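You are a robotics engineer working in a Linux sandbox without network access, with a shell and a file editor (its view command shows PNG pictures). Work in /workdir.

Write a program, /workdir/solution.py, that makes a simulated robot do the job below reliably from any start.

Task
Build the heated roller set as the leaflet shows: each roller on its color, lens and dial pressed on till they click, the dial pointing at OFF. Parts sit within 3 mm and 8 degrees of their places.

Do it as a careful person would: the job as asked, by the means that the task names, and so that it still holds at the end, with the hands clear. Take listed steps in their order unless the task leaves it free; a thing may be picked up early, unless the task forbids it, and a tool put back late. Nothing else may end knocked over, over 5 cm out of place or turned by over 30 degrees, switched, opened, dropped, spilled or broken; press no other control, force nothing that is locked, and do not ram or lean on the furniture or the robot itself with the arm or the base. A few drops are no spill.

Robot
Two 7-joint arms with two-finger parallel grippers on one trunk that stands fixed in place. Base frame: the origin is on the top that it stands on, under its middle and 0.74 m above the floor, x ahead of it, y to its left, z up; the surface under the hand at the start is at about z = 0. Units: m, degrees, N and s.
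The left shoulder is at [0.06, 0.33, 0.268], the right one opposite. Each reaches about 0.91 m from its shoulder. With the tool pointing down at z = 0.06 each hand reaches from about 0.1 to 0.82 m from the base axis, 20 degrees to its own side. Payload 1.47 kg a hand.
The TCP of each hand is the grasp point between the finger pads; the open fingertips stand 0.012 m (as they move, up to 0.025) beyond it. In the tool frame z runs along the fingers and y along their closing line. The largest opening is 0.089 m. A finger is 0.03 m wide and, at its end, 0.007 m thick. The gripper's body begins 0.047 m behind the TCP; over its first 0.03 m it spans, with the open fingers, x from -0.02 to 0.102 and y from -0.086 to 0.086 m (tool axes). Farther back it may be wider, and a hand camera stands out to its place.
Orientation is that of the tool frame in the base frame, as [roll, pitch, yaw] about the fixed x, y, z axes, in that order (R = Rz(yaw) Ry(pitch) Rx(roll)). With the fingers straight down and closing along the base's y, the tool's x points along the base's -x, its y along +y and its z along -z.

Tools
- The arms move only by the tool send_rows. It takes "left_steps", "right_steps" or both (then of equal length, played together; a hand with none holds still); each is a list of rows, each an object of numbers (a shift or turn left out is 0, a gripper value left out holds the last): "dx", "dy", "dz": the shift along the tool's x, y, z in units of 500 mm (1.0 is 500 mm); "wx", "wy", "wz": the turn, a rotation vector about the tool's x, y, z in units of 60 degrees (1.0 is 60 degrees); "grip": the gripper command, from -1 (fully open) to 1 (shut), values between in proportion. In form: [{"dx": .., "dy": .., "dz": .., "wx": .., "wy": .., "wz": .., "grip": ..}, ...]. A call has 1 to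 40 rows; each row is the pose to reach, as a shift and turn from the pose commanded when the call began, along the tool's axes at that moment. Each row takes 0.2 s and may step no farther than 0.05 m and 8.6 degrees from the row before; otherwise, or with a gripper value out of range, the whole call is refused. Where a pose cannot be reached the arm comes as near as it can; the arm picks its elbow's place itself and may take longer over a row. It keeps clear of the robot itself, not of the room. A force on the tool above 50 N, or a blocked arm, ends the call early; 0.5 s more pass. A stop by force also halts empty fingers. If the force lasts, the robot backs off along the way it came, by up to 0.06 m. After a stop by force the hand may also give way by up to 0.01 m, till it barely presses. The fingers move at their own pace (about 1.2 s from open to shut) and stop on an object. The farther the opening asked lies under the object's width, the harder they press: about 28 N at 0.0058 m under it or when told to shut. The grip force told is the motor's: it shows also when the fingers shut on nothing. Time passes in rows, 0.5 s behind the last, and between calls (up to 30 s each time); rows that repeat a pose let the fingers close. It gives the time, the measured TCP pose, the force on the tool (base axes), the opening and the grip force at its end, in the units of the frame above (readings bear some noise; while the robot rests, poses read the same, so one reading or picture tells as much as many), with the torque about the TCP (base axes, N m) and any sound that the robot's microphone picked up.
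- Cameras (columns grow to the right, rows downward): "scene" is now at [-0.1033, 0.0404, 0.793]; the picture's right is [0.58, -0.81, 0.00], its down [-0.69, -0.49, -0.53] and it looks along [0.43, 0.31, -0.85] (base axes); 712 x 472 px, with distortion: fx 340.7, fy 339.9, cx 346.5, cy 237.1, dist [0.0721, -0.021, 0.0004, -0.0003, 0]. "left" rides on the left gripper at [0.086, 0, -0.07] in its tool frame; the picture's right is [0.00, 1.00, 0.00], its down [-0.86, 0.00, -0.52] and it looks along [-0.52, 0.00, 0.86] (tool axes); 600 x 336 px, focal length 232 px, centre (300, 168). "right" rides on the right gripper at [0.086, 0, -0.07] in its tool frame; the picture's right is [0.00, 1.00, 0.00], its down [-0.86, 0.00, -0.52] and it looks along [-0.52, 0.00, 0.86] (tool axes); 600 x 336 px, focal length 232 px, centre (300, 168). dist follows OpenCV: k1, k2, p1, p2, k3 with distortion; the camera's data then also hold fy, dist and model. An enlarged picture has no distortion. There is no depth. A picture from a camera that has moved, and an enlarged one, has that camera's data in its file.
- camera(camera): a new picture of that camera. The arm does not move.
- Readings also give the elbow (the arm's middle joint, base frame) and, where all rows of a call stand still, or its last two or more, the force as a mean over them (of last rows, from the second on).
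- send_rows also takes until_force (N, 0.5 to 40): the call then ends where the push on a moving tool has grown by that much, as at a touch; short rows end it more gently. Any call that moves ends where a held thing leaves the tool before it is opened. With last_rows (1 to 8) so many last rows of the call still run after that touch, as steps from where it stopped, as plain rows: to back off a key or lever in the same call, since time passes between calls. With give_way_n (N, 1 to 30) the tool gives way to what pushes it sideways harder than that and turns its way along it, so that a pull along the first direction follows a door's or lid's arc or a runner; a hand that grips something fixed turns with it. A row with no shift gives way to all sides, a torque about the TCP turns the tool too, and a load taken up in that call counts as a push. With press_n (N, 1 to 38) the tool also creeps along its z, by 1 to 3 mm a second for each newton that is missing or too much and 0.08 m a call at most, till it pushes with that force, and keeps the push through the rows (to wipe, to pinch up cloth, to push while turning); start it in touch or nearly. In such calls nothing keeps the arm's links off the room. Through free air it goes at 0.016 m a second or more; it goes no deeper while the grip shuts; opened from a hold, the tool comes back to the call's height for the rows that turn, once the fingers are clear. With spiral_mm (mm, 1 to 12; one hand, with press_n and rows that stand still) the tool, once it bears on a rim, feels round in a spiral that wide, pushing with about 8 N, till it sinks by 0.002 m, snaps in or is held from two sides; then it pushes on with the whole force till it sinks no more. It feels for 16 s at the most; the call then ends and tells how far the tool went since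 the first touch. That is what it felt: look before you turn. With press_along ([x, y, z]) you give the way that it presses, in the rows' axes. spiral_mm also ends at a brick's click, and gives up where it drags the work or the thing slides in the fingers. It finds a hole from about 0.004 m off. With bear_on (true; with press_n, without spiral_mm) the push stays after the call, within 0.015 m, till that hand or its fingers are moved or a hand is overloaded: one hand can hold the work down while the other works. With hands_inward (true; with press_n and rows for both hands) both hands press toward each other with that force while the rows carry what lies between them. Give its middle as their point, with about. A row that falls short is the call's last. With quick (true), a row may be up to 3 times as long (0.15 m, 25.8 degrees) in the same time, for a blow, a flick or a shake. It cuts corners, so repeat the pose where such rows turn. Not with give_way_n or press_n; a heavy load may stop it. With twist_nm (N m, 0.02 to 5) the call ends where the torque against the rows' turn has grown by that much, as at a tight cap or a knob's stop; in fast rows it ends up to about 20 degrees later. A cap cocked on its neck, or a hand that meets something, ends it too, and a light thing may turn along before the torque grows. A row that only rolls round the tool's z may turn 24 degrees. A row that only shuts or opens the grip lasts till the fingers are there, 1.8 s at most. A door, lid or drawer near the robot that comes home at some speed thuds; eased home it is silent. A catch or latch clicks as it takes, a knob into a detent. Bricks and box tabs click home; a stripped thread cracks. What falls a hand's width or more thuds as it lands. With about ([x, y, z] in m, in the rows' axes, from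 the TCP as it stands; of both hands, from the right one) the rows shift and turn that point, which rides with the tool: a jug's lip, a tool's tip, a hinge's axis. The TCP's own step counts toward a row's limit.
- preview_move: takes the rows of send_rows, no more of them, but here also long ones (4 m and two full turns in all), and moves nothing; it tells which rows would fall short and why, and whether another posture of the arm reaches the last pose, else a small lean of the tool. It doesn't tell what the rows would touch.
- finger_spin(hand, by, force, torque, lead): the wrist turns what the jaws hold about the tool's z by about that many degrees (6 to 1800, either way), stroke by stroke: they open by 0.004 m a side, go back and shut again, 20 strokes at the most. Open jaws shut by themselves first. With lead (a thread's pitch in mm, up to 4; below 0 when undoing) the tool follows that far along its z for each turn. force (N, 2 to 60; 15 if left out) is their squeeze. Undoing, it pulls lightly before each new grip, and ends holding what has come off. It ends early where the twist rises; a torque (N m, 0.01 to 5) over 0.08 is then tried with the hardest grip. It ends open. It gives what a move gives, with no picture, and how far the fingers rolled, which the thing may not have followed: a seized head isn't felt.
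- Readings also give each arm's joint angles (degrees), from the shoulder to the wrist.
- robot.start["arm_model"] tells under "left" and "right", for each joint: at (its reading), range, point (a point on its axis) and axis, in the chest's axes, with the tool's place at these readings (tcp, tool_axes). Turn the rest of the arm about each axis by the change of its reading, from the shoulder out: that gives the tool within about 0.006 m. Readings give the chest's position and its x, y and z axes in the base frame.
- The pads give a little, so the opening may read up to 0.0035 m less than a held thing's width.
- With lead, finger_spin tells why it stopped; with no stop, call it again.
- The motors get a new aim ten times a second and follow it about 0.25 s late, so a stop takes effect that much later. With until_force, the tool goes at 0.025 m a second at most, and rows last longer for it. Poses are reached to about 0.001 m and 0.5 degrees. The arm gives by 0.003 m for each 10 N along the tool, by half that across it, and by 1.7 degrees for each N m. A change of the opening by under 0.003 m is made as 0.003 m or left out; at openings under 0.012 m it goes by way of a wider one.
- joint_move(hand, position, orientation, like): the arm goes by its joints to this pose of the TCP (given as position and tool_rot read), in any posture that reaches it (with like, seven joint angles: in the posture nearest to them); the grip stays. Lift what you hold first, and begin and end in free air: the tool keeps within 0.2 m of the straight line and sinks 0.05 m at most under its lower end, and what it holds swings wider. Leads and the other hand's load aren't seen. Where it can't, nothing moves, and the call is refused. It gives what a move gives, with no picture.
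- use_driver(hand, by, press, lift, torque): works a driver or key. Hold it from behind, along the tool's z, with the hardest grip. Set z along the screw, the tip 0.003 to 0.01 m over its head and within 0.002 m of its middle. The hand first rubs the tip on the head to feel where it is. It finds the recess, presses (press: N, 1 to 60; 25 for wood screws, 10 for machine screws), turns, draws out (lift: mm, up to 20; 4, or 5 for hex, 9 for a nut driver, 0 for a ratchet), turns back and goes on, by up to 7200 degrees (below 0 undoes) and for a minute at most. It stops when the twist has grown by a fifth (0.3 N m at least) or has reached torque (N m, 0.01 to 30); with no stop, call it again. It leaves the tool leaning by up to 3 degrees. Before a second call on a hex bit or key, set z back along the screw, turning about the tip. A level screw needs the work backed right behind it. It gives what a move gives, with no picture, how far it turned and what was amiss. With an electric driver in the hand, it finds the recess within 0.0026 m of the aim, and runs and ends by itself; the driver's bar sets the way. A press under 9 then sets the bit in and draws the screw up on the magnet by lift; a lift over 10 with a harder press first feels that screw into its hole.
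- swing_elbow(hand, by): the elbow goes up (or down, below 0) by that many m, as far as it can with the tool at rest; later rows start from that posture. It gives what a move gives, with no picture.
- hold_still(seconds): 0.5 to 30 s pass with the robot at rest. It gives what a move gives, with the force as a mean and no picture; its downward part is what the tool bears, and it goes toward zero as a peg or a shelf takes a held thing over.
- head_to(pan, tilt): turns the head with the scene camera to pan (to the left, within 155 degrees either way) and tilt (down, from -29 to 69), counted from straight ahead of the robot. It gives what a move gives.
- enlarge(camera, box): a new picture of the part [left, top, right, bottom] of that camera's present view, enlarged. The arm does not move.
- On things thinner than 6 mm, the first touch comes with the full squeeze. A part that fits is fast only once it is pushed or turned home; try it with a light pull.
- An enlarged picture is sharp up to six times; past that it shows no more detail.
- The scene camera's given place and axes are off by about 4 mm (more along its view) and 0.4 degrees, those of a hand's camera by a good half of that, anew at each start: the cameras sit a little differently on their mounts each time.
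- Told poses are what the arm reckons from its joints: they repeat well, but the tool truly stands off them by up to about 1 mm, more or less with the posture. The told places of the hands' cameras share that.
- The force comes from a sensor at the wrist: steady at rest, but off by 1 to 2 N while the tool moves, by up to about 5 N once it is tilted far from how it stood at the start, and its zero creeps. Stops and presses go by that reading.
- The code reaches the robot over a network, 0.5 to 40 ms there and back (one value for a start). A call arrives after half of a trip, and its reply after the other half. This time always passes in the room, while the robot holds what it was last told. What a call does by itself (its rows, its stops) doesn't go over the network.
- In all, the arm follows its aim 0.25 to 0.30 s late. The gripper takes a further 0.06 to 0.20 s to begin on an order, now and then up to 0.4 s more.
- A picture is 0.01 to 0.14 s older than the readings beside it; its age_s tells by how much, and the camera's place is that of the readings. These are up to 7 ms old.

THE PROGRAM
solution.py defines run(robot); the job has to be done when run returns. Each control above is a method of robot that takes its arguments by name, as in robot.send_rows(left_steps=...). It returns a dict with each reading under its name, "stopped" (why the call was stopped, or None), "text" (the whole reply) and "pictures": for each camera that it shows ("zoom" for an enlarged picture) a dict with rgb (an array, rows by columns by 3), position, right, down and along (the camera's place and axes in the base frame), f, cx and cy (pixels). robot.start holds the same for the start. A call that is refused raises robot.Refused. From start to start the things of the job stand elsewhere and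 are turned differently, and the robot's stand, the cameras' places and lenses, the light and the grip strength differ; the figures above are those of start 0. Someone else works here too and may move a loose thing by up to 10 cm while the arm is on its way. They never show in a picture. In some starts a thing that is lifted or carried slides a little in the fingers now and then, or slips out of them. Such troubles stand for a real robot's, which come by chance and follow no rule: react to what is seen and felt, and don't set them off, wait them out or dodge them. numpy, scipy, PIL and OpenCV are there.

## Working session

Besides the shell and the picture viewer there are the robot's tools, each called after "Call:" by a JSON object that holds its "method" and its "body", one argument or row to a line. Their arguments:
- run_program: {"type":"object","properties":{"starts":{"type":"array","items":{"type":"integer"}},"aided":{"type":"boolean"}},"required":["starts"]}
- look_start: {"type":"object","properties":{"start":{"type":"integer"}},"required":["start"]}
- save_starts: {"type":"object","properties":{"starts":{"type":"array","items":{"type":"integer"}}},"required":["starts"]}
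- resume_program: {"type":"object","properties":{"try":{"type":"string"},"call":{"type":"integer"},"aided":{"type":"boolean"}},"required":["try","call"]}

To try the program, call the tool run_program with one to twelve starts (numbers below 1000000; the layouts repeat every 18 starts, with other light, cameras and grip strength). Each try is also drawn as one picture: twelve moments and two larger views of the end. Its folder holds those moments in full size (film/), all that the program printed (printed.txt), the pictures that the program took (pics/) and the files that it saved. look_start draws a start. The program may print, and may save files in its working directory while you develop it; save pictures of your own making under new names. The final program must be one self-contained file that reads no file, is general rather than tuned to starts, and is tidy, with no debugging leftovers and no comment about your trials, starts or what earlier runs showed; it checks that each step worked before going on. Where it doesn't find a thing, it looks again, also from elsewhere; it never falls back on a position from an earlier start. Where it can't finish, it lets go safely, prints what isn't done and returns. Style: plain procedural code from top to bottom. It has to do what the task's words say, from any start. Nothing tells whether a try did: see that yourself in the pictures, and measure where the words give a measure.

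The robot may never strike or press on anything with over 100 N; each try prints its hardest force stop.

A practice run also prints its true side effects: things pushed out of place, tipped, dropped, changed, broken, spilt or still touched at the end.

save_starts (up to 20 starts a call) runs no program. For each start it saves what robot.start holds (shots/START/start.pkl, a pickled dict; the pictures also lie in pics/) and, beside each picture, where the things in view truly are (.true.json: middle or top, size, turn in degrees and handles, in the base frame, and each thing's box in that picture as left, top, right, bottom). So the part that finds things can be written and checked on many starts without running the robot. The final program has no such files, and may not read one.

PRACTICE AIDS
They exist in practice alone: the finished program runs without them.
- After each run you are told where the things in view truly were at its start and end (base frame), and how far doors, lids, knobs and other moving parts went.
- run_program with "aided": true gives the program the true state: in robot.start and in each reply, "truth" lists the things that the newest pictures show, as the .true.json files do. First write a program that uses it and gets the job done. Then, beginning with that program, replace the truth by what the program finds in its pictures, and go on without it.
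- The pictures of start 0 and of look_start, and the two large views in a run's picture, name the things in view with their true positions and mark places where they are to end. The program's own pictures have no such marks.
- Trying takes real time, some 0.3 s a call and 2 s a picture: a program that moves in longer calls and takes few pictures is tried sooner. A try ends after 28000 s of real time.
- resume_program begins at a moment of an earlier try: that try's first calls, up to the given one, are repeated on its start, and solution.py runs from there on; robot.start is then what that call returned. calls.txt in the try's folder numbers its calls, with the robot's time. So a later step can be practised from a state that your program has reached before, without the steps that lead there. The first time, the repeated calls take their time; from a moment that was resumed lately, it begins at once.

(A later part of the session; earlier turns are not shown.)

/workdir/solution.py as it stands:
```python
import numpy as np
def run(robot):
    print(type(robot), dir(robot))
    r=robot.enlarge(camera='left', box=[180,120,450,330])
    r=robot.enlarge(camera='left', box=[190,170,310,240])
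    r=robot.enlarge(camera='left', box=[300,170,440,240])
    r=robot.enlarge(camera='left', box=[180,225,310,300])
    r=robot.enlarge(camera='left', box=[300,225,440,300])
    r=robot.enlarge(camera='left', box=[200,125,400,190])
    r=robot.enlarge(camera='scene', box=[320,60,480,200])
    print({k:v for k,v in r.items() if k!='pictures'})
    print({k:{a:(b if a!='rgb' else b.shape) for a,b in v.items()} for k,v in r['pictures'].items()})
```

View /workdir/pics/leaf.png

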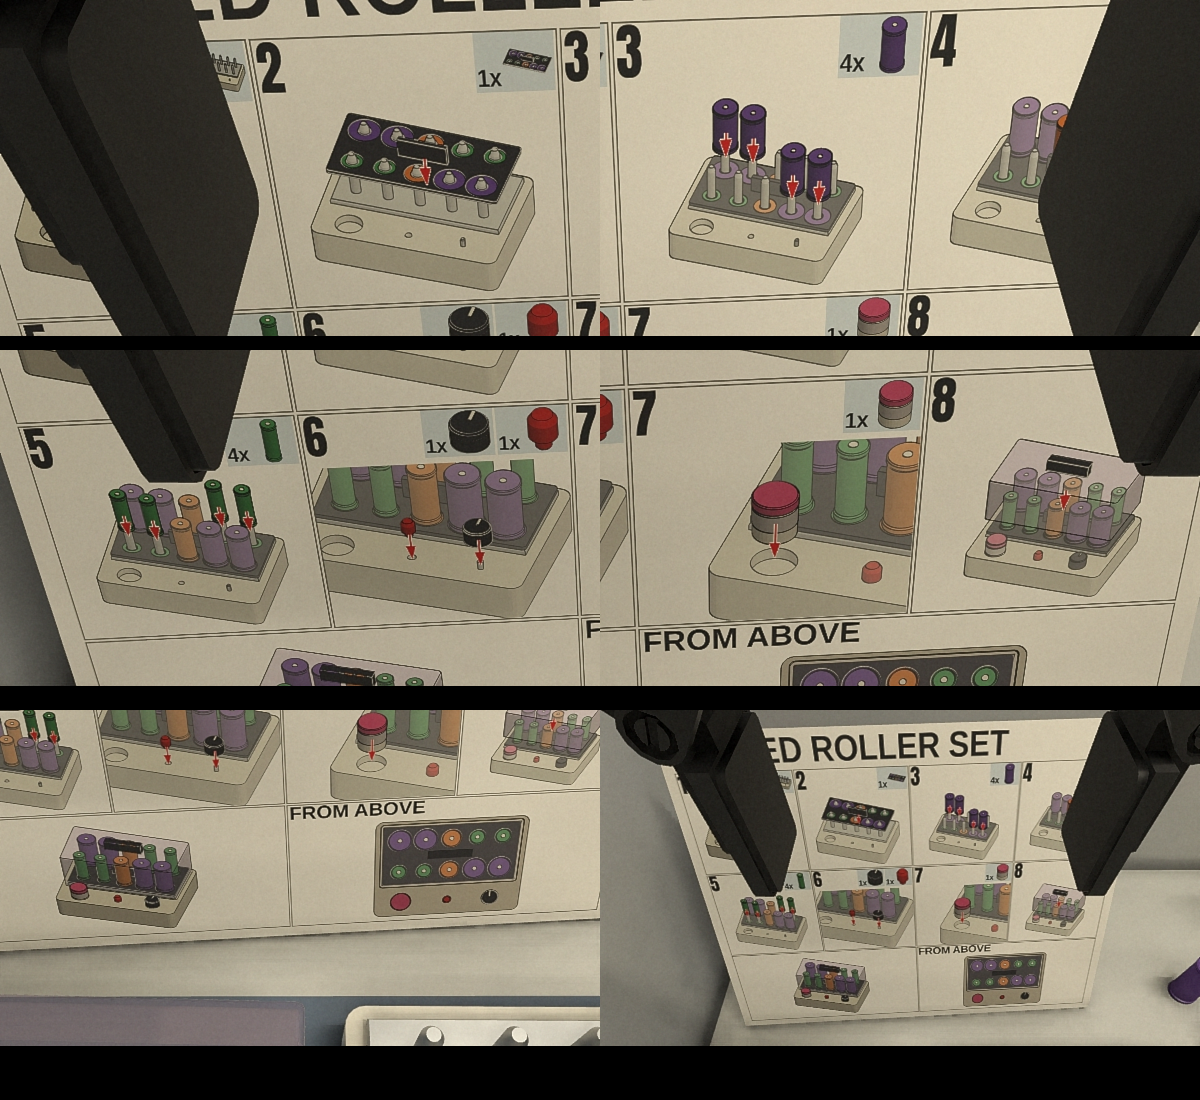

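View /workdir/runs/003_start0/film.png

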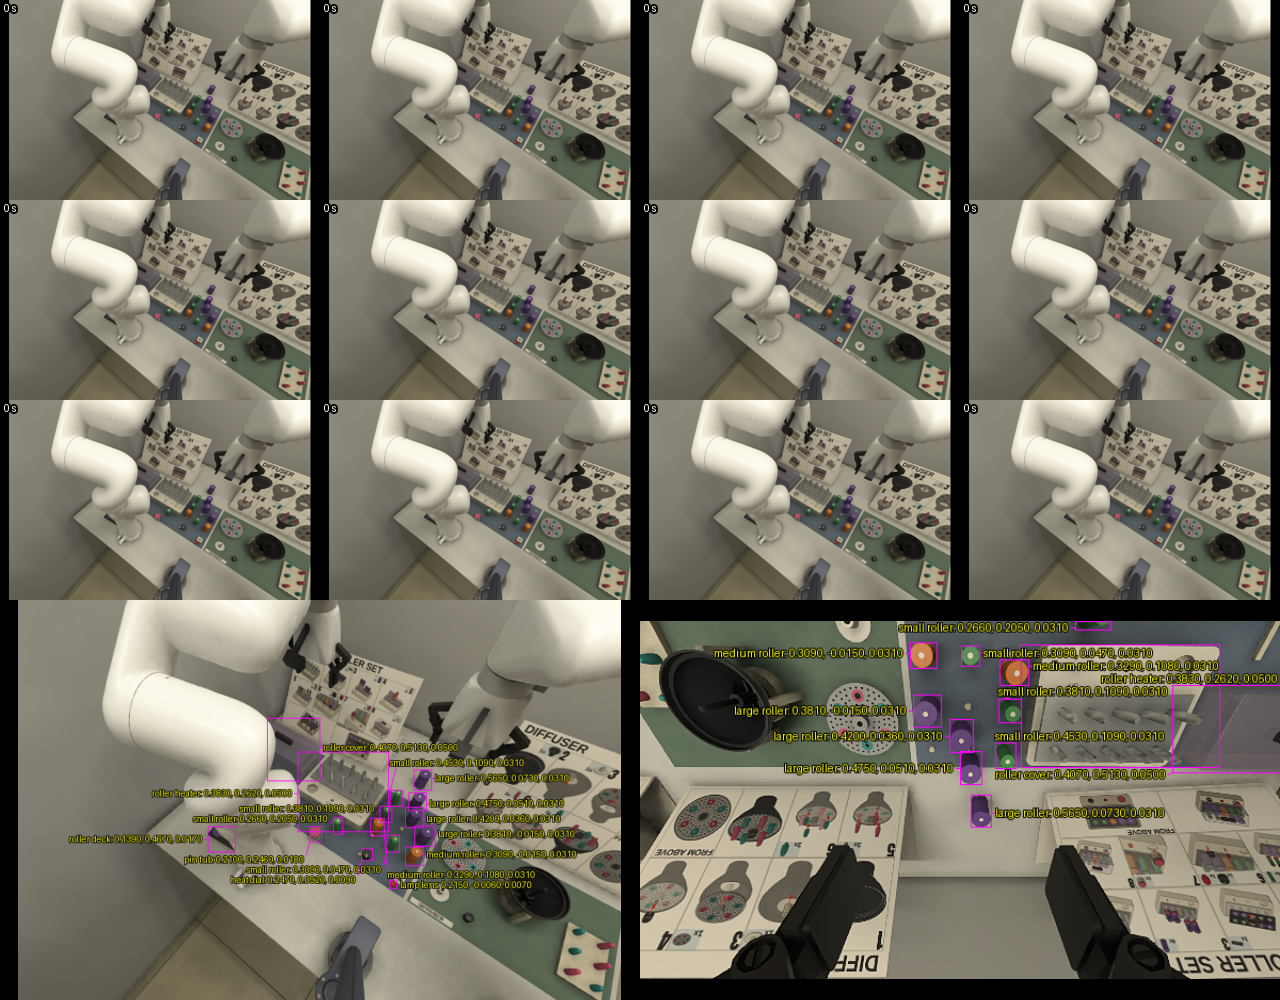

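View /workdir/pics/m2.png

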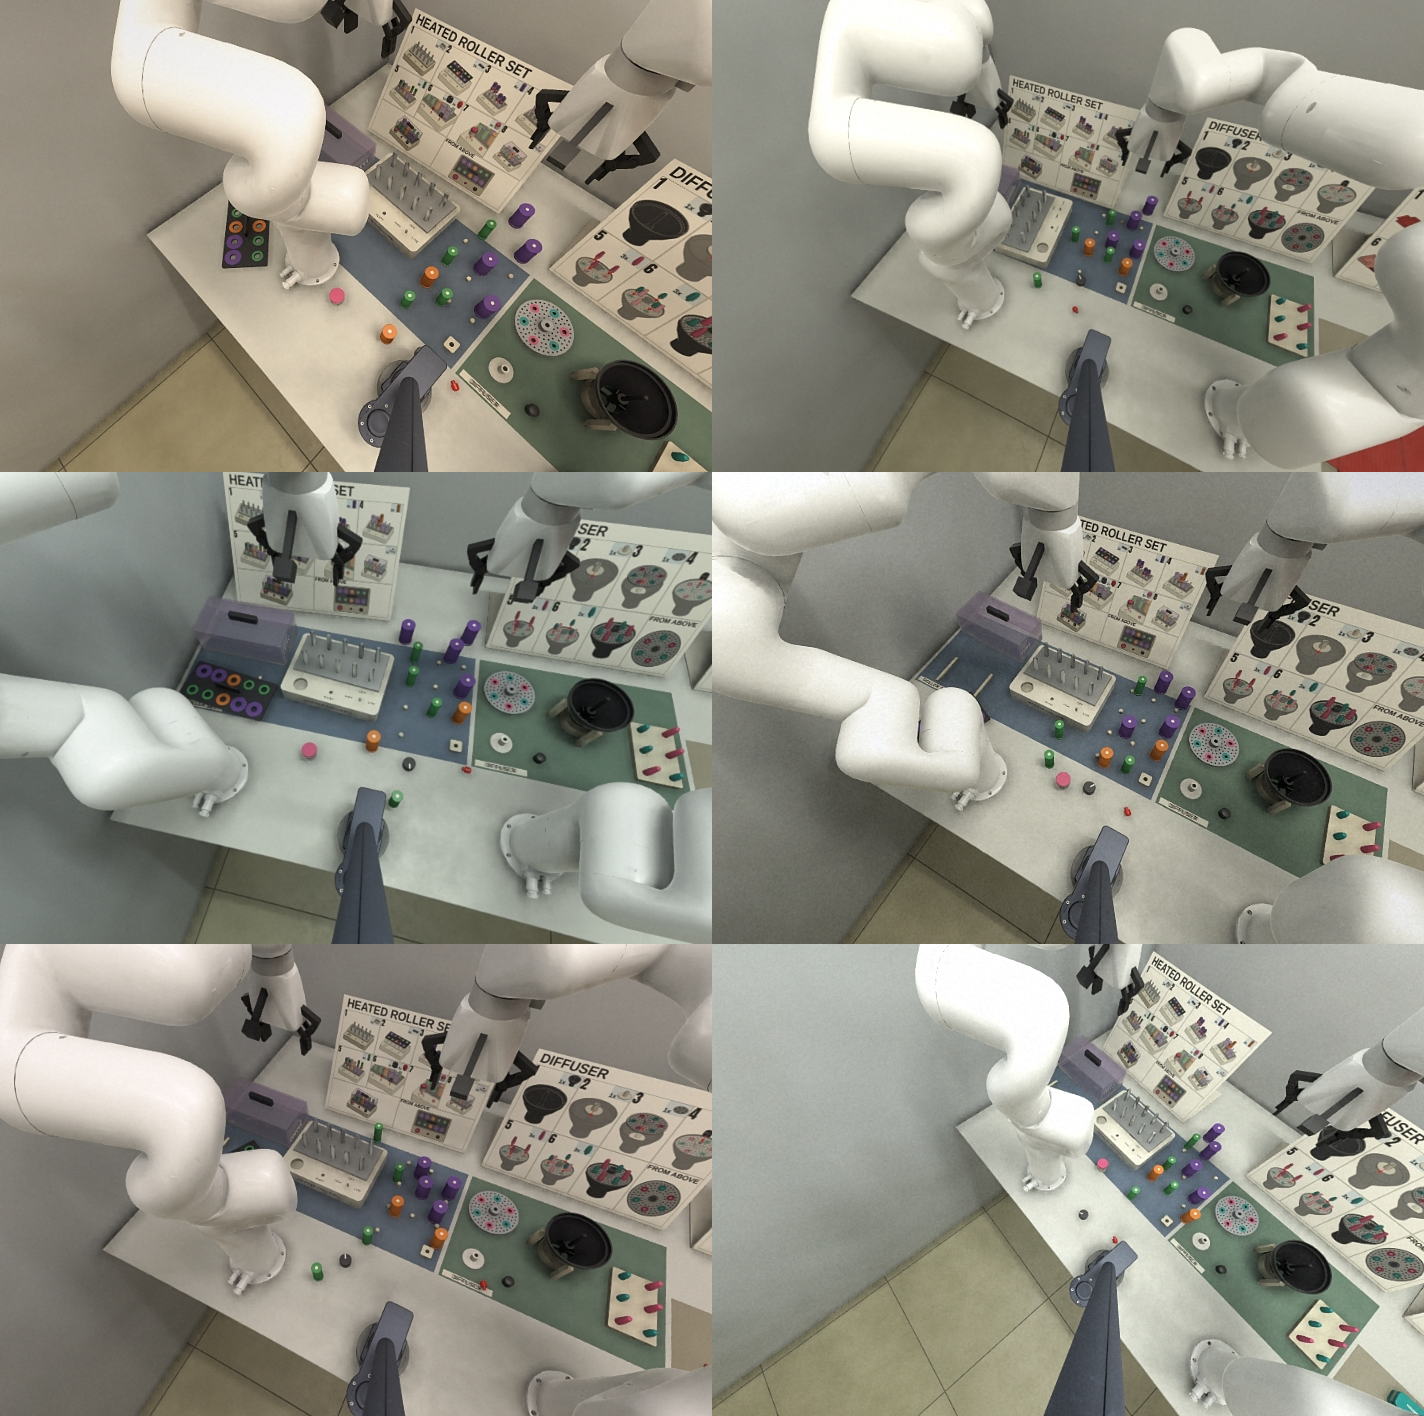

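```bash
mkdir -p /workdir/dev; cd /workdir; cat > dev/base0.py <<'E'
import numpy as np, time, pickle
from scipy.spatial.transform import Rotation as Rot
S={}
def note(r):
    for k,v in r.items():
        if k.startswith(('left_','right_')) or k=='t': S[k]=v
    return r
def pose(h):
    return np.array(S[h+'_position']), Rot.from_euler('xyz',S[h+'_tool_rot'],degrees=True).as_matrix()
def down(yaw, tilt=0):
    # camera on the side given by yaw (direction of tool x); tilt>0 leans fingers toward tool x
    return Rot.from_euler('z',yaw,degrees=True).as_matrix()@np.diag([1.,-1,-1])@Rot.from_euler('y',tilt,degrees=True).as_matrix()
def rows_to(h,p,R,step=0.04,turn=8,grip=None,nmin=1):
    p0,R0=pose(h)
    d=R0.T@(np.array(p)-p0); w=Rot.from_matrix(R0.T@R).as_rotvec(degrees=True)
    n=int(max(nmin,np.ceil(np.linalg.norm(d)/step),np.ceil(np.linalg.norm(w)/turn)))
    out=[]
    for i in range(1,n+1):
        a=i/n
        row=dict(zip(['dx','dy','dz','wx','wy','wz'],map(float,list(a*d/0.5)+list(a*w/60))))
        if grip is not None: row['grip']=grip
        out.append(row)
    return out
def go(robot,h,p,R,**kw):
    extra={k:kw.pop(k) for k in list(kw) if k not in('step','turn','grip','nmin')}
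    return note(robot.send_rows(**{h+'_steps':rows_to(h,p,R,**kw)},**extra))
def show(r):
    print({k:v for k,v in r.items() if k not in('pictures','text','truth','arm_model')}, list(r.get('pictures',{})))
E
cat dev/base0.py > solution.py; cat >> solution.py <<'E'
def run(robot):
    note(robot.start)
    import os; print(os.getcwd(), os.listdir('.'))
    t=time.time()
    r=go(robot,'left',[0.40,0.26,0.22],down(180)); show(r); print(r['text'], time.time()-t)
    r=robot.camera(camera='left'); show(r); print(time.time()-t)
    r=go(robot,'left',[0.36,0.26,0.16],down(180,20)); print(r['text'])
    r=robot.camera(camera='left')
    robot.enlarge(camera='left',box=[150,80,450,248])
    r=robot.preview_move(left_steps=rows_to('left',[0.14,0.467,0.05],down(180),step=0.2)); print(r)
    r=robot.preview_move(left_steps=rows_to('left',[0.06,0.15,0.02],down(180),step=0.2)); print(r)
    r=robot.preview_move(right_steps=rows_to('right',[0.077,0.015,0.02],down(180),step=0.2)); print(r)
    r=robot.preview_move(right_steps=rows_to('right',[0.077,0.015,0.02],down(0),step=0.2,turn=50)); print(r)
    r=note(robot.head_to(pan=0,tilt=69)); print(r['text'], list(r['pictures']))
    r=robot.camera(camera='scene')
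    r=note(robot.head_to(pan=70,tilt=50)); print(r['text'], list(r['pictures']))
    r=robot.camera(camera='scene')
    r=note(robot.hold_still(seconds=1)); print(r['text'])
E
```

```text
(no output)
```

Call:
{"method": "run_program", "body": {
  "starts": [0]
}}

```text
start 0: the program ran to its end; ended at 8 s after 14 calls; force stops 0; side effects: none; picture: runs/004_start0/film.png
truly, at the start (base frame, m): roller heater middle [0.383, 0.262, 0.05], turned -90.0 degrees; roller deck middle [0.139, 0.467, 0.017], turned -176.0 degrees; large roller middle [0.381, -0.015, 0.031], turned -90.0 degrees; large roller middle [0.565, 0.073, 0.031], turned -96.0 degrees; medium roller middle [0.309, -0.015, 0.031], turned -90.0 degrees; small roller middle [0.453, 0.109, 0.031], turned -90.0 degrees; small roller middle [0.309, 0.047, 0.031], turned -90.0 degrees; small roller middle [0.381, 0.109, 0.031], turned -90.0 degrees; small roller middle [0.266, 0.205, 0.031], turned -64.0 degrees; medium roller middle [0.329, 0.108, 0.031], turned 94.0 degrees; large roller middle [0.475, 0.051, 0.031], turned -87.0 degrees; large roller middle [0.42, 0.036, 0.031], turned -89.0 degrees; pin tub middle [0.21, 0.246, 0.018], turned 66.0 degrees; roller cover middle [0.407, 0.513, 0.05], turned -92.0 degrees; heat dial middle [0.247, 0.092, 0.009], turned 108.0 degrees; lamp lens middle [0.215, -0.006, 0.007], turned 56.0 degrees
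truly, at the end (base frame, m): roller heater middle [0.383, 0.262, 0.05], turned -90.0 degrees; roller deck middle [0.139, 0.467, 0.017], turned -176.0 degrees; large roller middle [0.381, -0.015, 0.031], turned -90.0 degrees; large roller middle [0.565, 0.073, 0.031], turned -96.0 degrees; medium roller middle [0.309, -0.015, 0.031], turned -90.0 degrees; small roller middle [0.453, 0.109, 0.031], turned -90.0 degrees; small roller middle [0.309, 0.047, 0.031], turned -90.0 degrees; small roller middle [0.381, 0.109, 0.031], turned -90.0 degrees; small roller middle [0.266, 0.205, 0.031], turned -64.0 degrees; medium roller middle [0.329, 0.108, 0.031], turned 94.0 degrees; large roller middle [0.475, 0.051, 0.031], turned -87.0 degrees; large roller middle [0.42, 0.036, 0.031], turned -89.0 degrees; pin tub middle [0.21, 0.246, 0.018], turned 66.0 degrees; roller cover middle [0.407, 0.513, 0.05], turned -92.0 degrees; heat dial middle [0.247, 0.092, 0.009], turned 108.0 degrees; lamp lens middle [0.215, -0.006, 0.007], turned 56.0 degrees
t hand would fall short': 'row 3, 4 (row 3: joint 1, 7 at its end (1 is at the shoulder); short by 0.023 m and 9.0 degrees; no clear posture reaches the last pose from here; it does with the tool turned by [-15.0, 0.0, 0.0] degrees about the base axes)', 'pictures': {}}
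t: 4.2
left_position: [0.3604, 0.2598, 0.1603]
left_tool_rot: [-179.8, -20.0, -179.9]
left_force: [0.8, -0.1, -0.3]
left_torque: [0.02, 0.12, 0.0]
left_opening: 0.0889
left_grasp_force: 0.0
left_joint angles: [-50.1, -19.0, 57.5, 137.0, 17.8, 75.0, 175.3]
left_elbow: [0.05, 0.2491, 0.5539]
right_position: [0.3904, 0.0305, 0.3544]
right_tool_rot: [180.0, 0.0, -179.9]
right_force: [-0.1, -0.1, -0.1]
right_torque: [0.02, -0.01, -0.01]
right_opening: 0.0889
right_grasp_force: 0.1
right_joint angles: [43.3, 2.3, 4.4, 93.5, -0.2, 84.2, -132.5]
right_elbow: [0.1039, -0.2831, 0.5589]
chest position: [-0.0001, -0.0002, 0.2681]
chest axes: [[1.0, 0.0, 0.0], [0.0, 1.0, 0.0], [0.0, 0.0, 1.0]]
head pan, tilt: [0.0, 68.7] []
t: 6.0
left_position: [0.3604, 0.2598, 0.1603]
left_tool_rot: [-179.8, -20.0, -179.9]
left_force: [0.8, 0.0, -0.3]
left_torque: [0.0, 0.13, 0.01]
left_opening: 0.0889
left_grasp_force: 0.1
left_joint angles: [-50.1, -19.0, 57.5, 137.0, 17.8, 75.0, 175.3]
left_elbow: [0.05, 0.2491, 0.5539]
right_position: [0.3904, 0.0305, 0.3544]
right_tool_rot: [180.0, 0.0, -179.9]
right_force: [0.1, -0.1, 0.0]
right_torque: [0.01, 0.01, 0.0]
right_opening: 0.0889
right_grasp_force: 0.1
right_joint angles: [43.3, 2.4, 4.4, 93.5, -0.2, 84.2, -132.5]
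right_elbow: [0.1039, -0.2831, 0.5589]
chest position: [-0.0001, -0.0002, 0.2681]
chest axes: [[1.0, 0.0, 0.0], [0.0, 1.0, 0.0], [0.0, 0.0, 1.0]]
head pan, tilt: [69.9, 50.0] []
t: 7.5
left_position: [0.3604, 0.2598, 0.1603]
left_tool_rot: [-179.8, -20.0, -179.9]
left_force: [0.9, 0.0, -0.3]
left_mean force: [0.77, -0.12, -0.31]
left_torque: [0.0, 0.13, 0.01]
left_opening: 0.0889
left_grasp_force: 0.0
left_joint angles: [-50.1, -19.0, 57.5, 137.0, 17.8, 75.0, 175.3]
left_elbow: [0.05, 0.2491, 0.5539]
right_position: [0.3904, 0.0305, 0.3544]
right_tool_rot: [180.0, 0.0, -179.9]
right_force: [-0.1, 0.0, 0.0]
right_mean force: [-0.02, -0.01, 0.03]
right_torque: [-0.01, -0.02, 0.0]
right_opening: 0.0889
right_grasp_force: 0.1
right_joint angles: [43.3, 2.3, 4.4, 93.5, -0.2, 84.2, -132.5]
right_elbow: [0.1039, -0.2831, 0.5589]
chest position: [-0.0001, -0.0002, 0.2681]
chest axes: [[1.0, 0.0, 0.0], [0.0, 1.0, 0.0], [0.0, 0.0, 1.0]]
head pan, tilt: [69.9, 50.0]
```

```bash
cd /workdir; grep -v "^right_\|^left_\|^chest" runs/004_start0/printed.txt | cut -c1-1100; cat runs/004_start0/calls.txt | cut -c1-200; ls runs/004_start0/pics; cat > dev/mont.py <<'E'
import cv2,sys,glob,numpy as np
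out=sys.argv[1]; cols=int(sys.argv[2]); fs=sys.argv[3:]
ims=[cv2.imread(f) for f in fs]
H=max(i.shape[0] for i in ims); W=max(i.shape[1] for i in ims)
rows=(len(ims)+cols-1)//cols
can=np.zeros((rows*H,cols*W,3),np.uint8)
for k,i in enumerate(ims):
    y,x=k//cols*H,k%cols*W
    can[y:y+i.shape[0],x:x+i.shape[1]]=i
    cv2.putText(can,fs[k].split('/')[-1][:-4],(x+3,y+14),0,0.5,(0,255,255),1)
cv2.imwrite(out,can)
E
python3 dev/mont.py pics/a.png 2 $(ls runs/004_start0/pics/*.png | tail -n +4)
```

```text
/workdir/runs/004_start0 ['.link', 'solution.py', 'printed.txt', 'pics']
{'stopped': None, 't': 1.6, 'left_position': [0.3998, 0.2599, 0.2196], 'left_tool_rot': [179.8, 0.0, 179.9], 'left_force': [0.3, 0.1, -0.2], 'left_torque': [-0.01, 0.05, 0.0], 'left_opening': 0.0889, 'left_grasp_force': 0.1, 'left_joint angles': [-37.3, -32.8, 43.0, 140.1, 23.5, 67.0, 171.1], 'left_elbow': [-0.0191, 0.2248, 0.5348], 'right_position': [0.3903, 0.0305, 0.3544], 'right_tool_rot': [180.0, 0.0, -179.9], 'right_force': [0.0, 0.0, 0.0], 'right_torque': [0.0, 0.01, 0.0], 'right_opening': 0.0889, 'right_grasp_force': 0.0, 'right_joint angles': [43.3, 2.3, 4.4, 93.5, -0.2, 84.2, -132.5], 'right_elbow': [0.1039, -0.2831, 0.5589], "left joints allow a turn about the tool's z of": [360.0, -40.0], 'chest position': [-0.0001, -0.0002, 0.2681], 'chest axes': [[1.0, 0.0, 0.0], [0.0, 1.0, 0.0], [0.0, 0.0, 1.0]], 'head pan, tilt': [35.5, 57.9]} []
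t: 1.6
left joints allow a turn about the tool's z of: [360.0, -40.0]
head pan, tilt: [35.5, 57.9] 1.282855749130249
{'stopped': None, 'taken': ''} ['left']
2.061573028564453
t: 2.7
left joints allow a turn about the tool's z of: [360.0, -50.0]
head pan, tilt: [35.5, 57.9]
{'stopped': None, 'text': "left hand would fall short: row 3 (row 3: the arm would meet the robot's body; short by 0.103 m and 6.0 degrees; another posture of the arm reaches the last pose)", 'left hand would fall short': "row 3 (row 3: the arm would meet the robot's body; short by 0.103 m and 6.0 degrees; another posture of the arm reaches the last pose)", 'pictures': {}}
{'stopped': None, 'text': "left hand would fall short: row 2, 3 (row 2: the arm would meet the robot's body; short by 0.061 m and 3.0 degrees; another posture of the arm reaches the last pose)", 'left hand would fall short': "row 2, 3 (row 2: the arm would meet the robot's body; short by 0.061 m and 3.0 degrees; another posture of the arm reaches the last pose)", 'pictures': {}}
{'stopped': None, 'text': "right hand would fall short: row 3 (row 3: the arm would meet the robot's body; short by 0.056 m and 0.0 degrees; no clear posture reaches the last pose from here; it does with the tool turned by [-30.0, 0.0, 0.0] degrees about the base axes)", 'right hand would fall short': "row 3 (row 3: the arm would meet the robot's body; short by 0.056 m and 0.0 degrees; no clear posture reaches the last pose from here; it does with the tool turned by [-30.0, 0.0, 0.0] degrees about the base axes)", 'pictures': {}}
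{'stopped': None, 'text': 'right hand would fall short: row 3, 4 (row 3: joint 1, 7 at its end (1 is at the shoulder); short by 0.023 m and 9.0 degrees; no clear posture reaches the last pose from here; it does with the tool turned by [-15.0, 0.0, 0.0] degrees about the base axes)', 'right hand would fall short': 'row 3, 4 (row 3: joint 1, 7 at its end (1 is at the shoulder); short by 0.023 m and 9.0 degrees; no clear posture reaches the last pose from here; it does with the tool turned by [-15.0, 0.0, 0.0] degrees about the base axes)', 'pictures': {}}
t: 4.2
head pan, tilt: [0.0, 68.7] []
t: 6.0
head pan, tilt: [69.9, 50.0] []
t: 7.5
head pan, tilt: [69.9, 50.0]
1 1.6 s send_rows
2 1.6 s camera
3 2.7 s send_rows
4 2.7 s camera
5 2.8 s enlarge
6 2.8 s preview_move
7 2.8 s preview_move
8 2.8 s preview_move
9 2.8 s preview_move
10 4.2 s head_to
11 4.2 s camera
12 6.0 s head_to
13 6.0 s camera
14 7.5 s hold_still
000_left.json
000_left.png
000_right.json
000_right.png
000_scene.json
000_scene.png
002_left.json
002_left.png
004_left.json
004_left.png
005_zoom.json
005_zoom.png
011_scene.json
011_scene.png
013_scene.json
013_scene.png
```

View /workdir/pics/a.png

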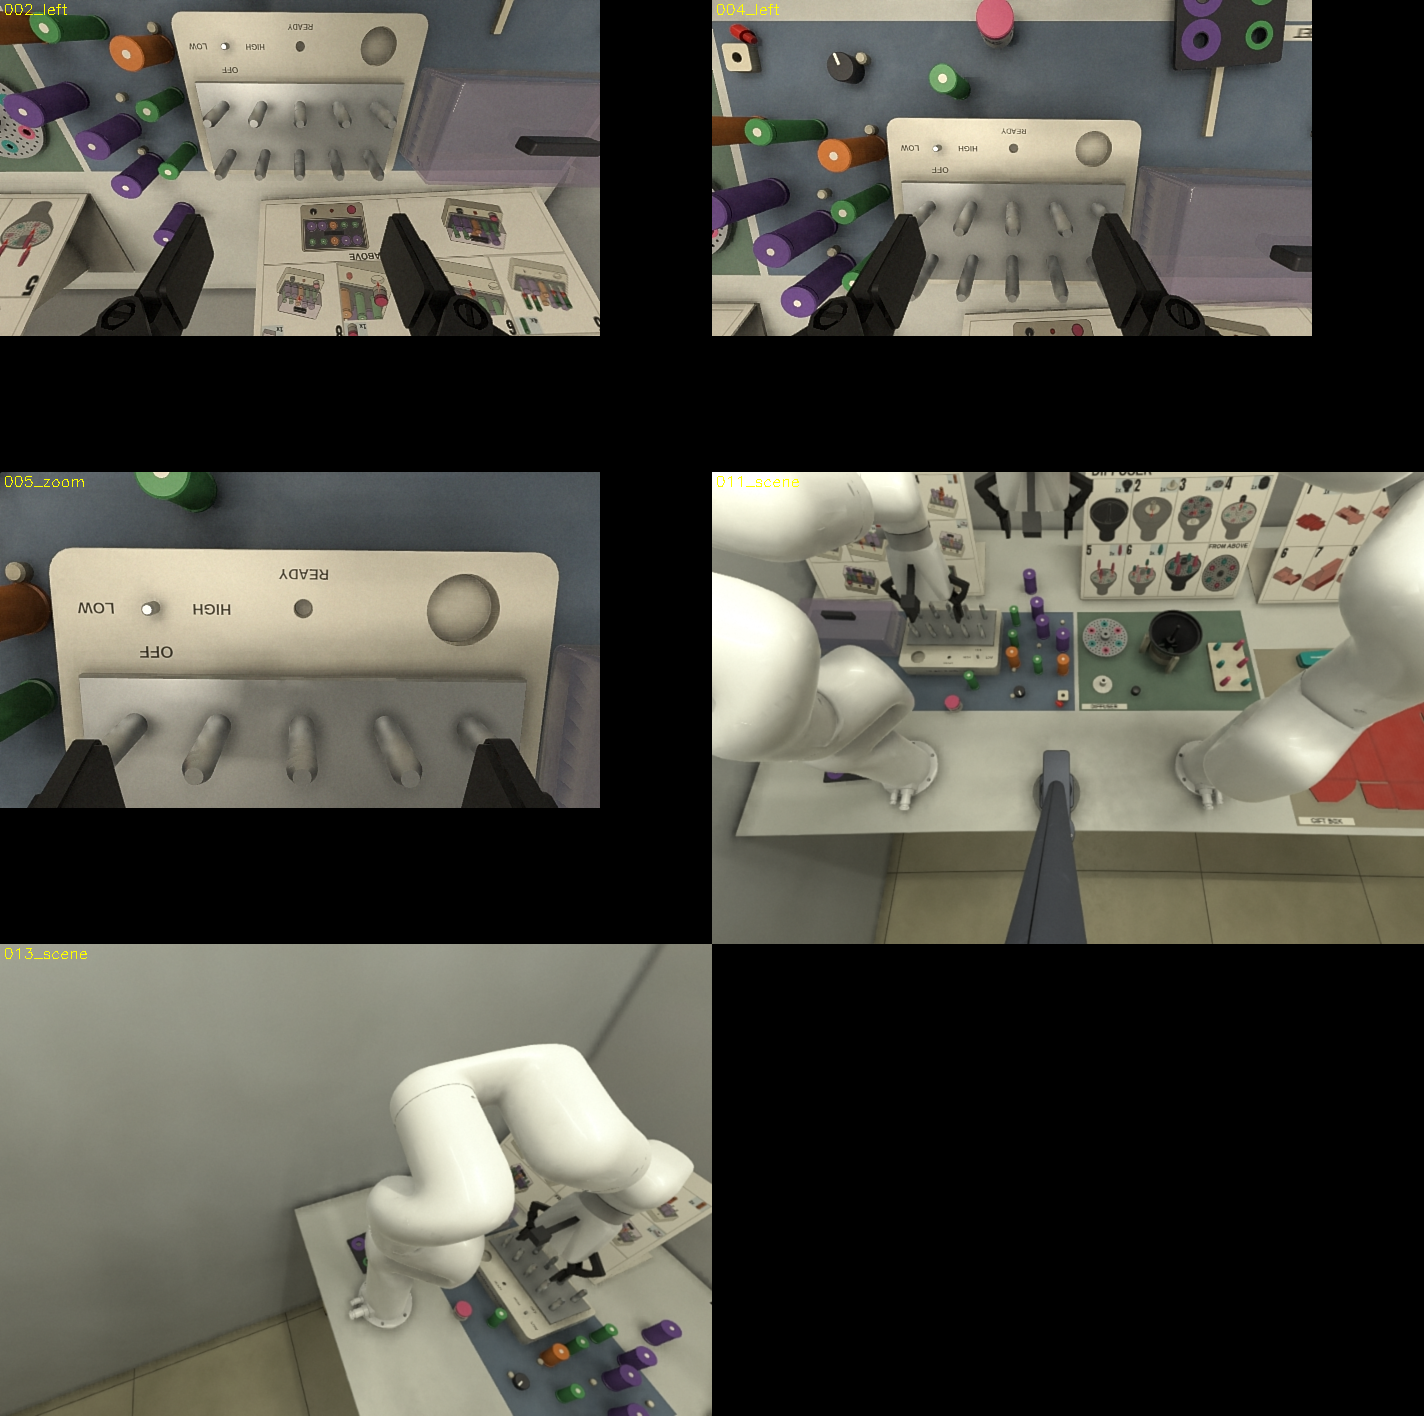

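```bash
cd /workdir; cat >> dev/base0.py <<'E'
def proj(c,P):
    d=np.array(P)-c['position']; z=d@c['along']
    return np.array([c['cx']+c['f']*(d@c['right'])/z, c['cy']+c['f']*(d@c['down'])/z])
def handcam(h):
    p,R=pose(h)
    return dict(position=p+R@[0.086,0,-0.07],right=R@[0,1,0],down=R@[-0.856,0,-0.517],along=R@[-0.517,0,0.856],f=232.3,cx=300,cy=168)
def zoom(robot,h,P,k=6):
    u,v=proj(handcam(h),P)
    w,hh=300/k,168/k
    u=min(max(u,w),600-w); v=min(max(v,hh),336-hh)
    return robot.enlarge(camera=h,box=[int(u-w),int(v-hh),int(u-w)+int(2*w),int(v-hh)+int(2*hh)])['pictures']['zoom']
def look(robot,h,P,yaw,tilt,dist,off=-10):
    R=down(yaw,tilt)
    a=np.radians(31.1+off)
    ray=R@[-np.sin(a),0,np.cos(a)]
    p=np.array(P)-ray*dist-R@[0.086,0,-0.07]
    r=go(robot,h,p,R)
    if r['stopped'] or np.linalg.norm(pose(h)[0]-p)>0.003: print('short',h,P,yaw,tilt,r['stopped'],pose(h)[0]-p)
E
cat dev/base0.py > solution.py; cat >> solution.py <<'E'
def run(robot):
    note(robot.start)
    go(robot,'left',[0.35,0.6,0.35],down(180))
    h='right'
    lens=[0.215,-0.006,0.007]; dial=[0.247,0.092,0.009]; shaft=[0.322,0.19,0.04]
    look(robot,h,lens,180,0,0.2); zoom(robot,h,lens); zoom(robot,h,dial); zoom(robot,h,[0.309,0.047,0.06]); zoom(robot,h,[0.235,-0.006,0.0])
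    look(robot,h,lens,146,-30,0.2); zoom(robot,h,lens); zoom(robot,h,dial)
    look(robot,h,lens,236,-30,0.2); zoom(robot,h,lens); zoom(robot,h,dial)
    go(robot,h,[0.3,0.1,0.25],down(200))
    look(robot,h,shaft,200,10,0.2); zoom(robot,h,shaft); zoom(robot,h,[0.322,0.262,0.04]); robot.camera(camera=h)
    look(robot,h,shaft,220,-25,0.22); zoom(robot,h,shaft); zoom(robot,h,[0.322,0.262,0.04]); robot.camera(camera=h); zoom(robot,h,[0.375,0.18,0.07],3); zoom(robot,h,[0.21,0.246,0.02],4); zoom(robot,h,[0.266,0.205,0.03],3)
E
```

```text
(no output)
```

Call:
{"method": "run_program", "body": {
  "starts": [0]
}}

```text
start 0: the program ran to its end; ended at 15 s after 24 calls; force stops 0; side effects: none; picture: runs/005_start0/film.png
truly, at the start (base frame, m): roller heater middle [0.383, 0.262, 0.05], turned -90.0 degrees; roller deck middle [0.139, 0.467, 0.017], turned -176.0 degrees; large roller middle [0.381, -0.015, 0.031], turned -90.0 degrees; large roller middle [0.565, 0.073, 0.031], turned -96.0 degrees; medium roller middle [0.309, -0.015, 0.031], turned -90.0 degrees; small roller middle [0.453, 0.109, 0.031], turned -90.0 degrees; small roller middle [0.309, 0.047, 0.031], turned -90.0 degrees; small roller middle [0.381, 0.109, 0.031], turned -90.0 degrees; small roller middle [0.266, 0.205, 0.031], turned -64.0 degrees; medium roller middle [0.329, 0.108, 0.031], turned 94.0 degrees; large roller middle [0.475, 0.051, 0.031], turned -87.0 degrees; large roller middle [0.42, 0.036, 0.031], turned -89.0 degrees; pin tub middle [0.21, 0.246, 0.018], turned 66.0 degrees; roller cover middle [0.407, 0.513, 0.05], turned -92.0 degrees; heat dial middle [0.247, 0.092, 0.009], turned 108.0 degrees; lamp lens middle [0.215, -0.006,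 0.007], turned 56.0 degrees
truly, at the end (base frame, m): roller heater middle [0.383, 0.262, 0.05], turned -90.0 degrees; roller deck middle [0.139, 0.467, 0.017], turned -176.0 degrees; large roller middle [0.381, -0.015, 0.031], turned -90.0 degrees; large roller middle [0.565, 0.073, 0.031], turned -96.0 degrees; medium roller middle [0.309, -0.015, 0.031], turned -90.0 degrees; small roller middle [0.453, 0.109, 0.031], turned -90.0 degrees; small roller middle [0.309, 0.047, 0.031], turned -90.0 degrees; small roller middle [0.381, 0.109, 0.031], turned -90.0 degrees; small roller middle [0.266, 0.205, 0.031], turned -64.0 degrees; medium roller middle [0.329, 0.108, 0.031], turned 94.0 degrees; large roller middle [0.475, 0.051, 0.031], turned -87.0 degrees; large roller middle [0.42, 0.036, 0.031], turned -89.0 degrees; pin tub middle [0.21, 0.246, 0.018], turned 66.0 degrees; roller cover middle [0.407, 0.513, 0.05], turned -92.0 degrees; heat dial middle [0.247, 0.092, 0.009], turned 108.0 degrees; lamp lens middle [0.215, -0.006, 0.007], turned 56.0 degrees
```

```bash
cd /workdir; d=$(ls -d runs/* | tail -1); cat $d/printed.txt; python3 dev/mont.py pics/a.png 3 $(ls $d/pics/*.png | tail -n +4)
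```

```text
(no output)
```

View /workdir/pics/a.png

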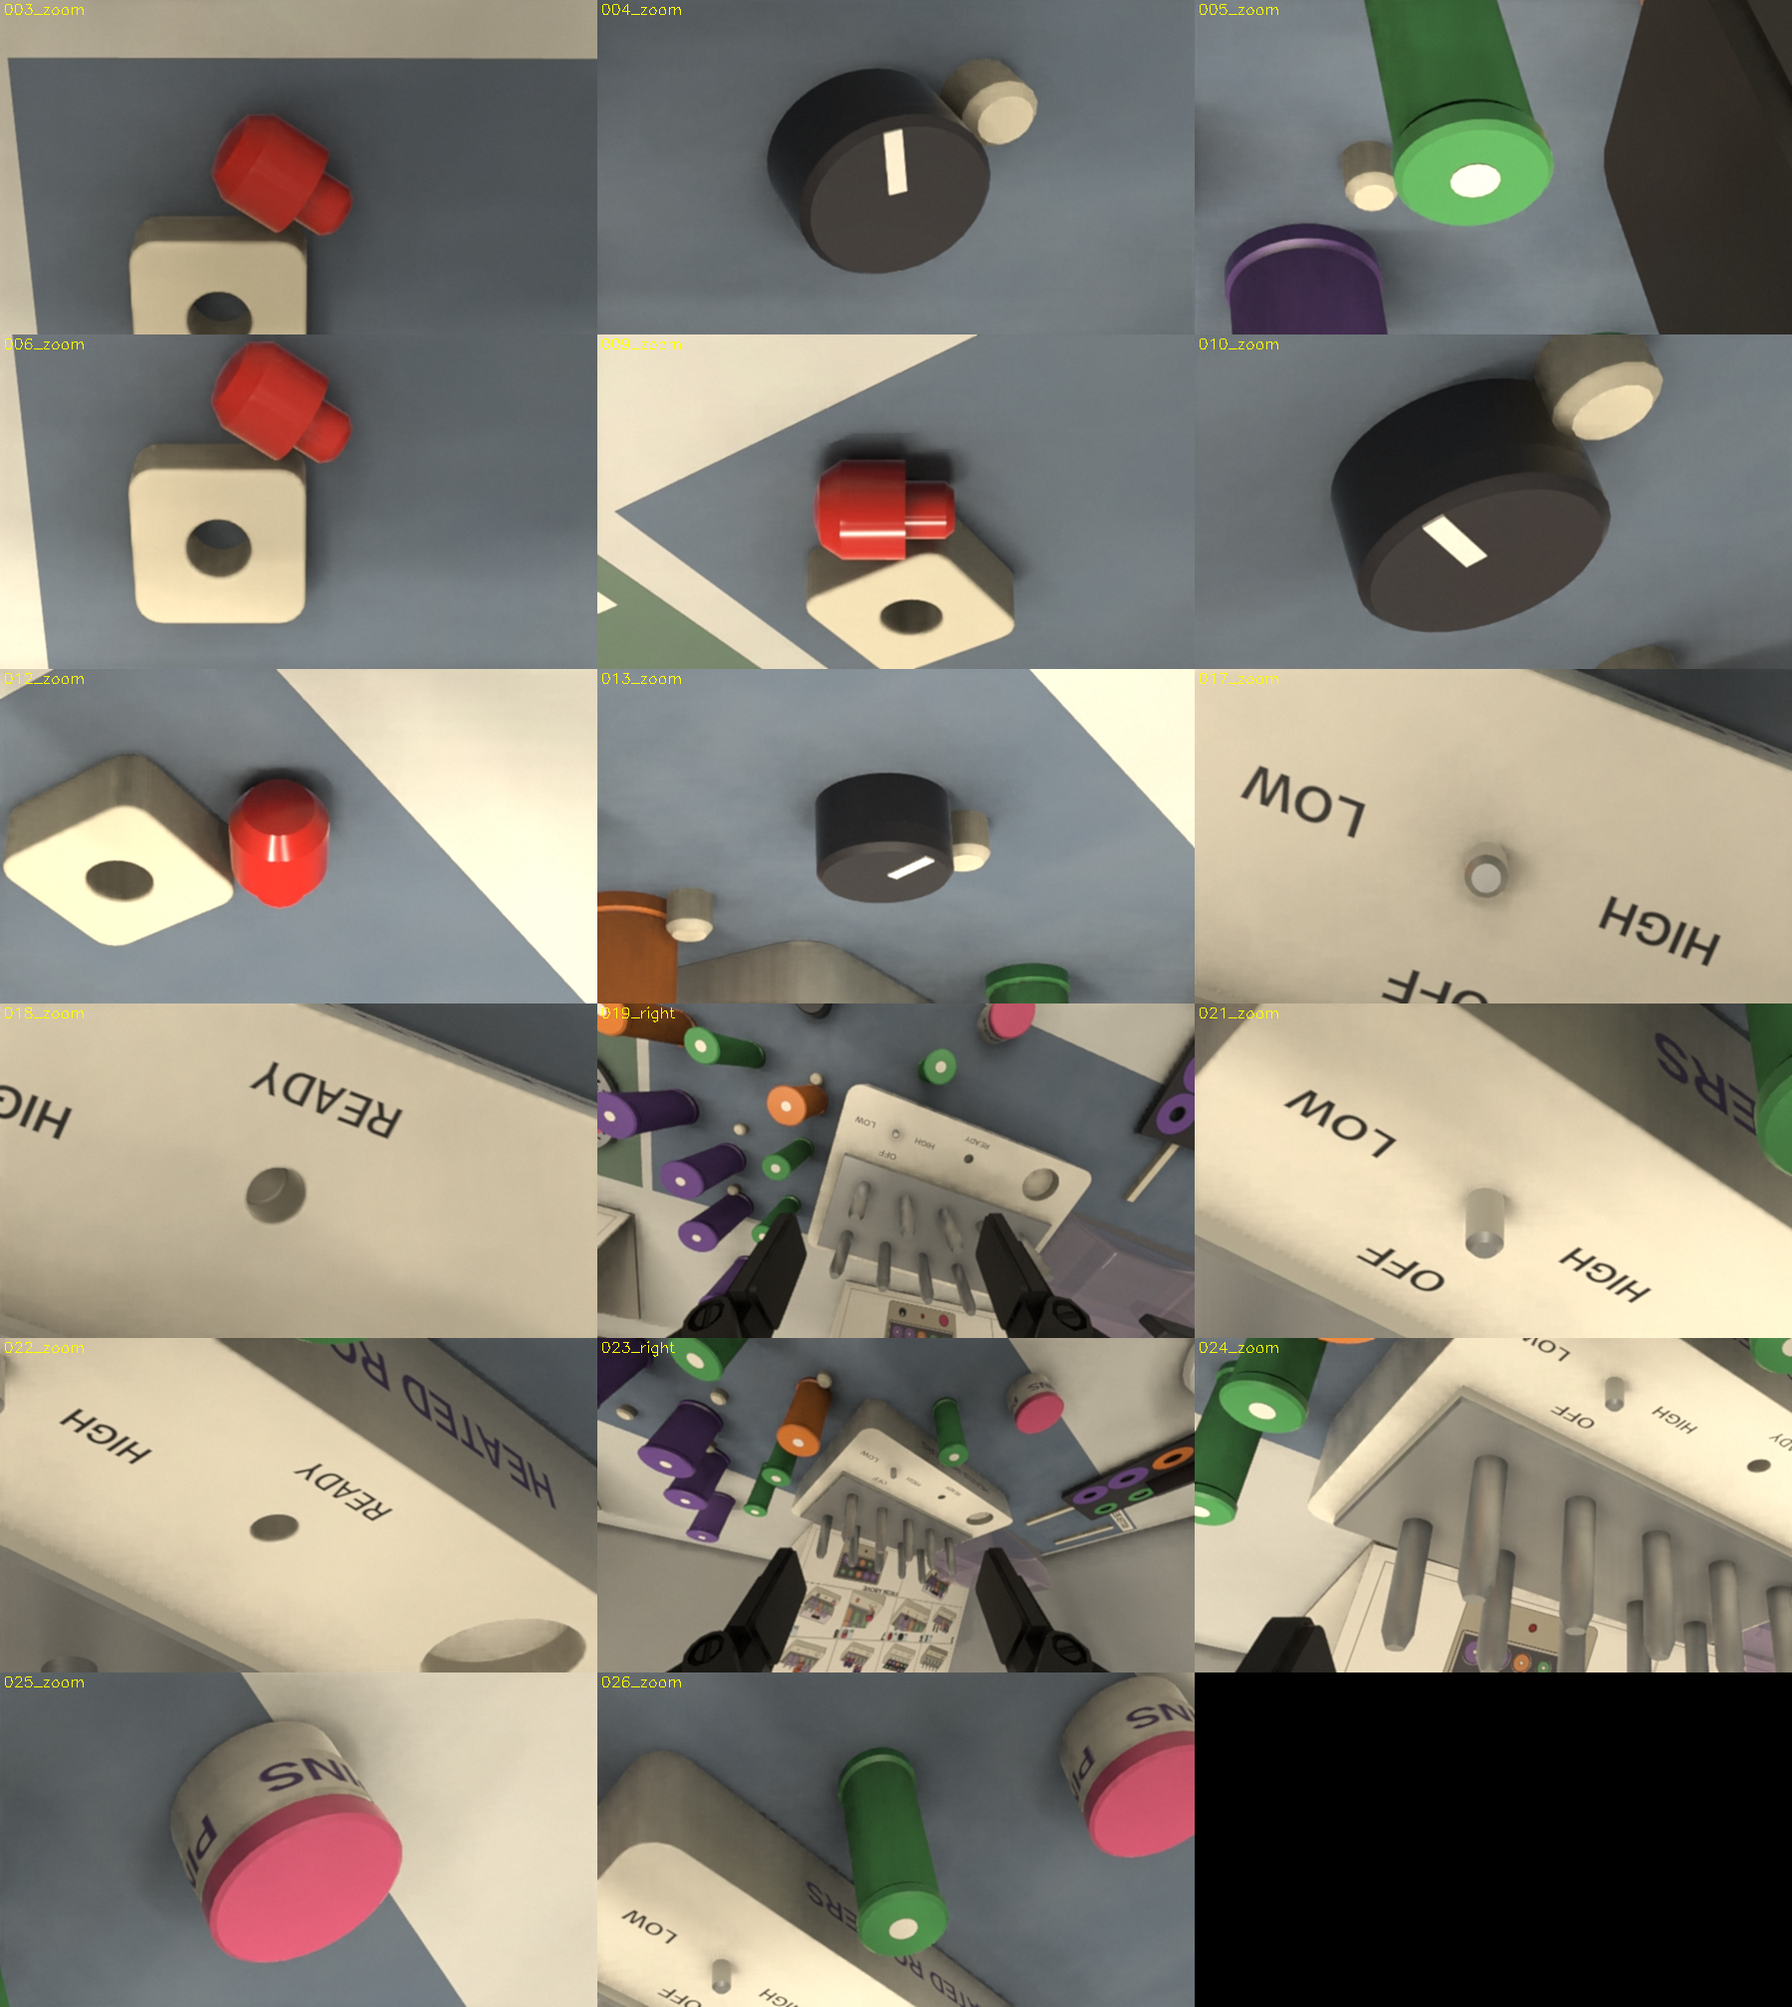

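```bash
cd /workdir; cat dev/base0.py > solution.py; cat >> solution.py <<'E'
def eul(R): return [float(x) for x in Rot.from_matrix(R).as_euler('xyz',degrees=True)]
def jm(robot,h,p,R,**kw):
    try:
        t0=S['t']
        r=note(robot.joint_move(hand=h,position=list(map(float,p)),orientation=eul(R),**kw)); print('jm',h,p,r['stopped'],S['t']-t0,S[h+'_position'],S[h+'_joint angles'],[k for k in r if not k.startswith(('left_','right_','chest'))])
    except robot.Refused as e: print('refused',e)
def run(robot):
    note(robot.start)
    # right camera looks at left gripper
    go(robot,'left',[0.36,0.2,0.25],down(90))
    look(robot,'right',[0.36,0.2,0.3],-90,-60,0.35); robot.camera(camera='right'); zoom(robot,'right',[0.36,0.2,0.3],2.2)
    go(robot,'left',[0.36,0.2,0.25],down(180)); robot.camera(camera='right'); zoom(robot,'right',[0.36,0.2,0.3],2.2)
    go(robot,'left',[0.36,0.2,0.25],down(90),grip=1); robot.hold_still(seconds=1); zoom(robot,'right',[0.36,0.2,0.3],2.2); robot.camera(camera='left')
    look(robot,'right',[0.0,0.0,0.2],-45,-45,0.5); robot.camera(camera='right')
    look(robot,'right',[0.0,0.0,0.2],0,-45,0.4); robot.camera(camera='right')
    jm(robot,'right',[0.4,-0.3,0.3],down(180))
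    jm(robot,'left',[0.3,0.2,0.3],down(0,-40)); robot.camera(camera='left')
    jm(robot,'left',[0.3,0.4,0.3],down(0,0)); robot.camera(camera='left');  zoom(robot,'left',[0.139,0.467,0.01],2)
    jm(robot,'left',[0.3,0.4,0.3],down(-90,0)); robot.camera(camera='left');  zoom(robot,'left',[0.407,0.513,0.1],2)
    jm(robot,'left',[0.5,0.1,0.15],down(-90,-45)); robot.camera(camera='left');
E
```

```text
(no output)
```

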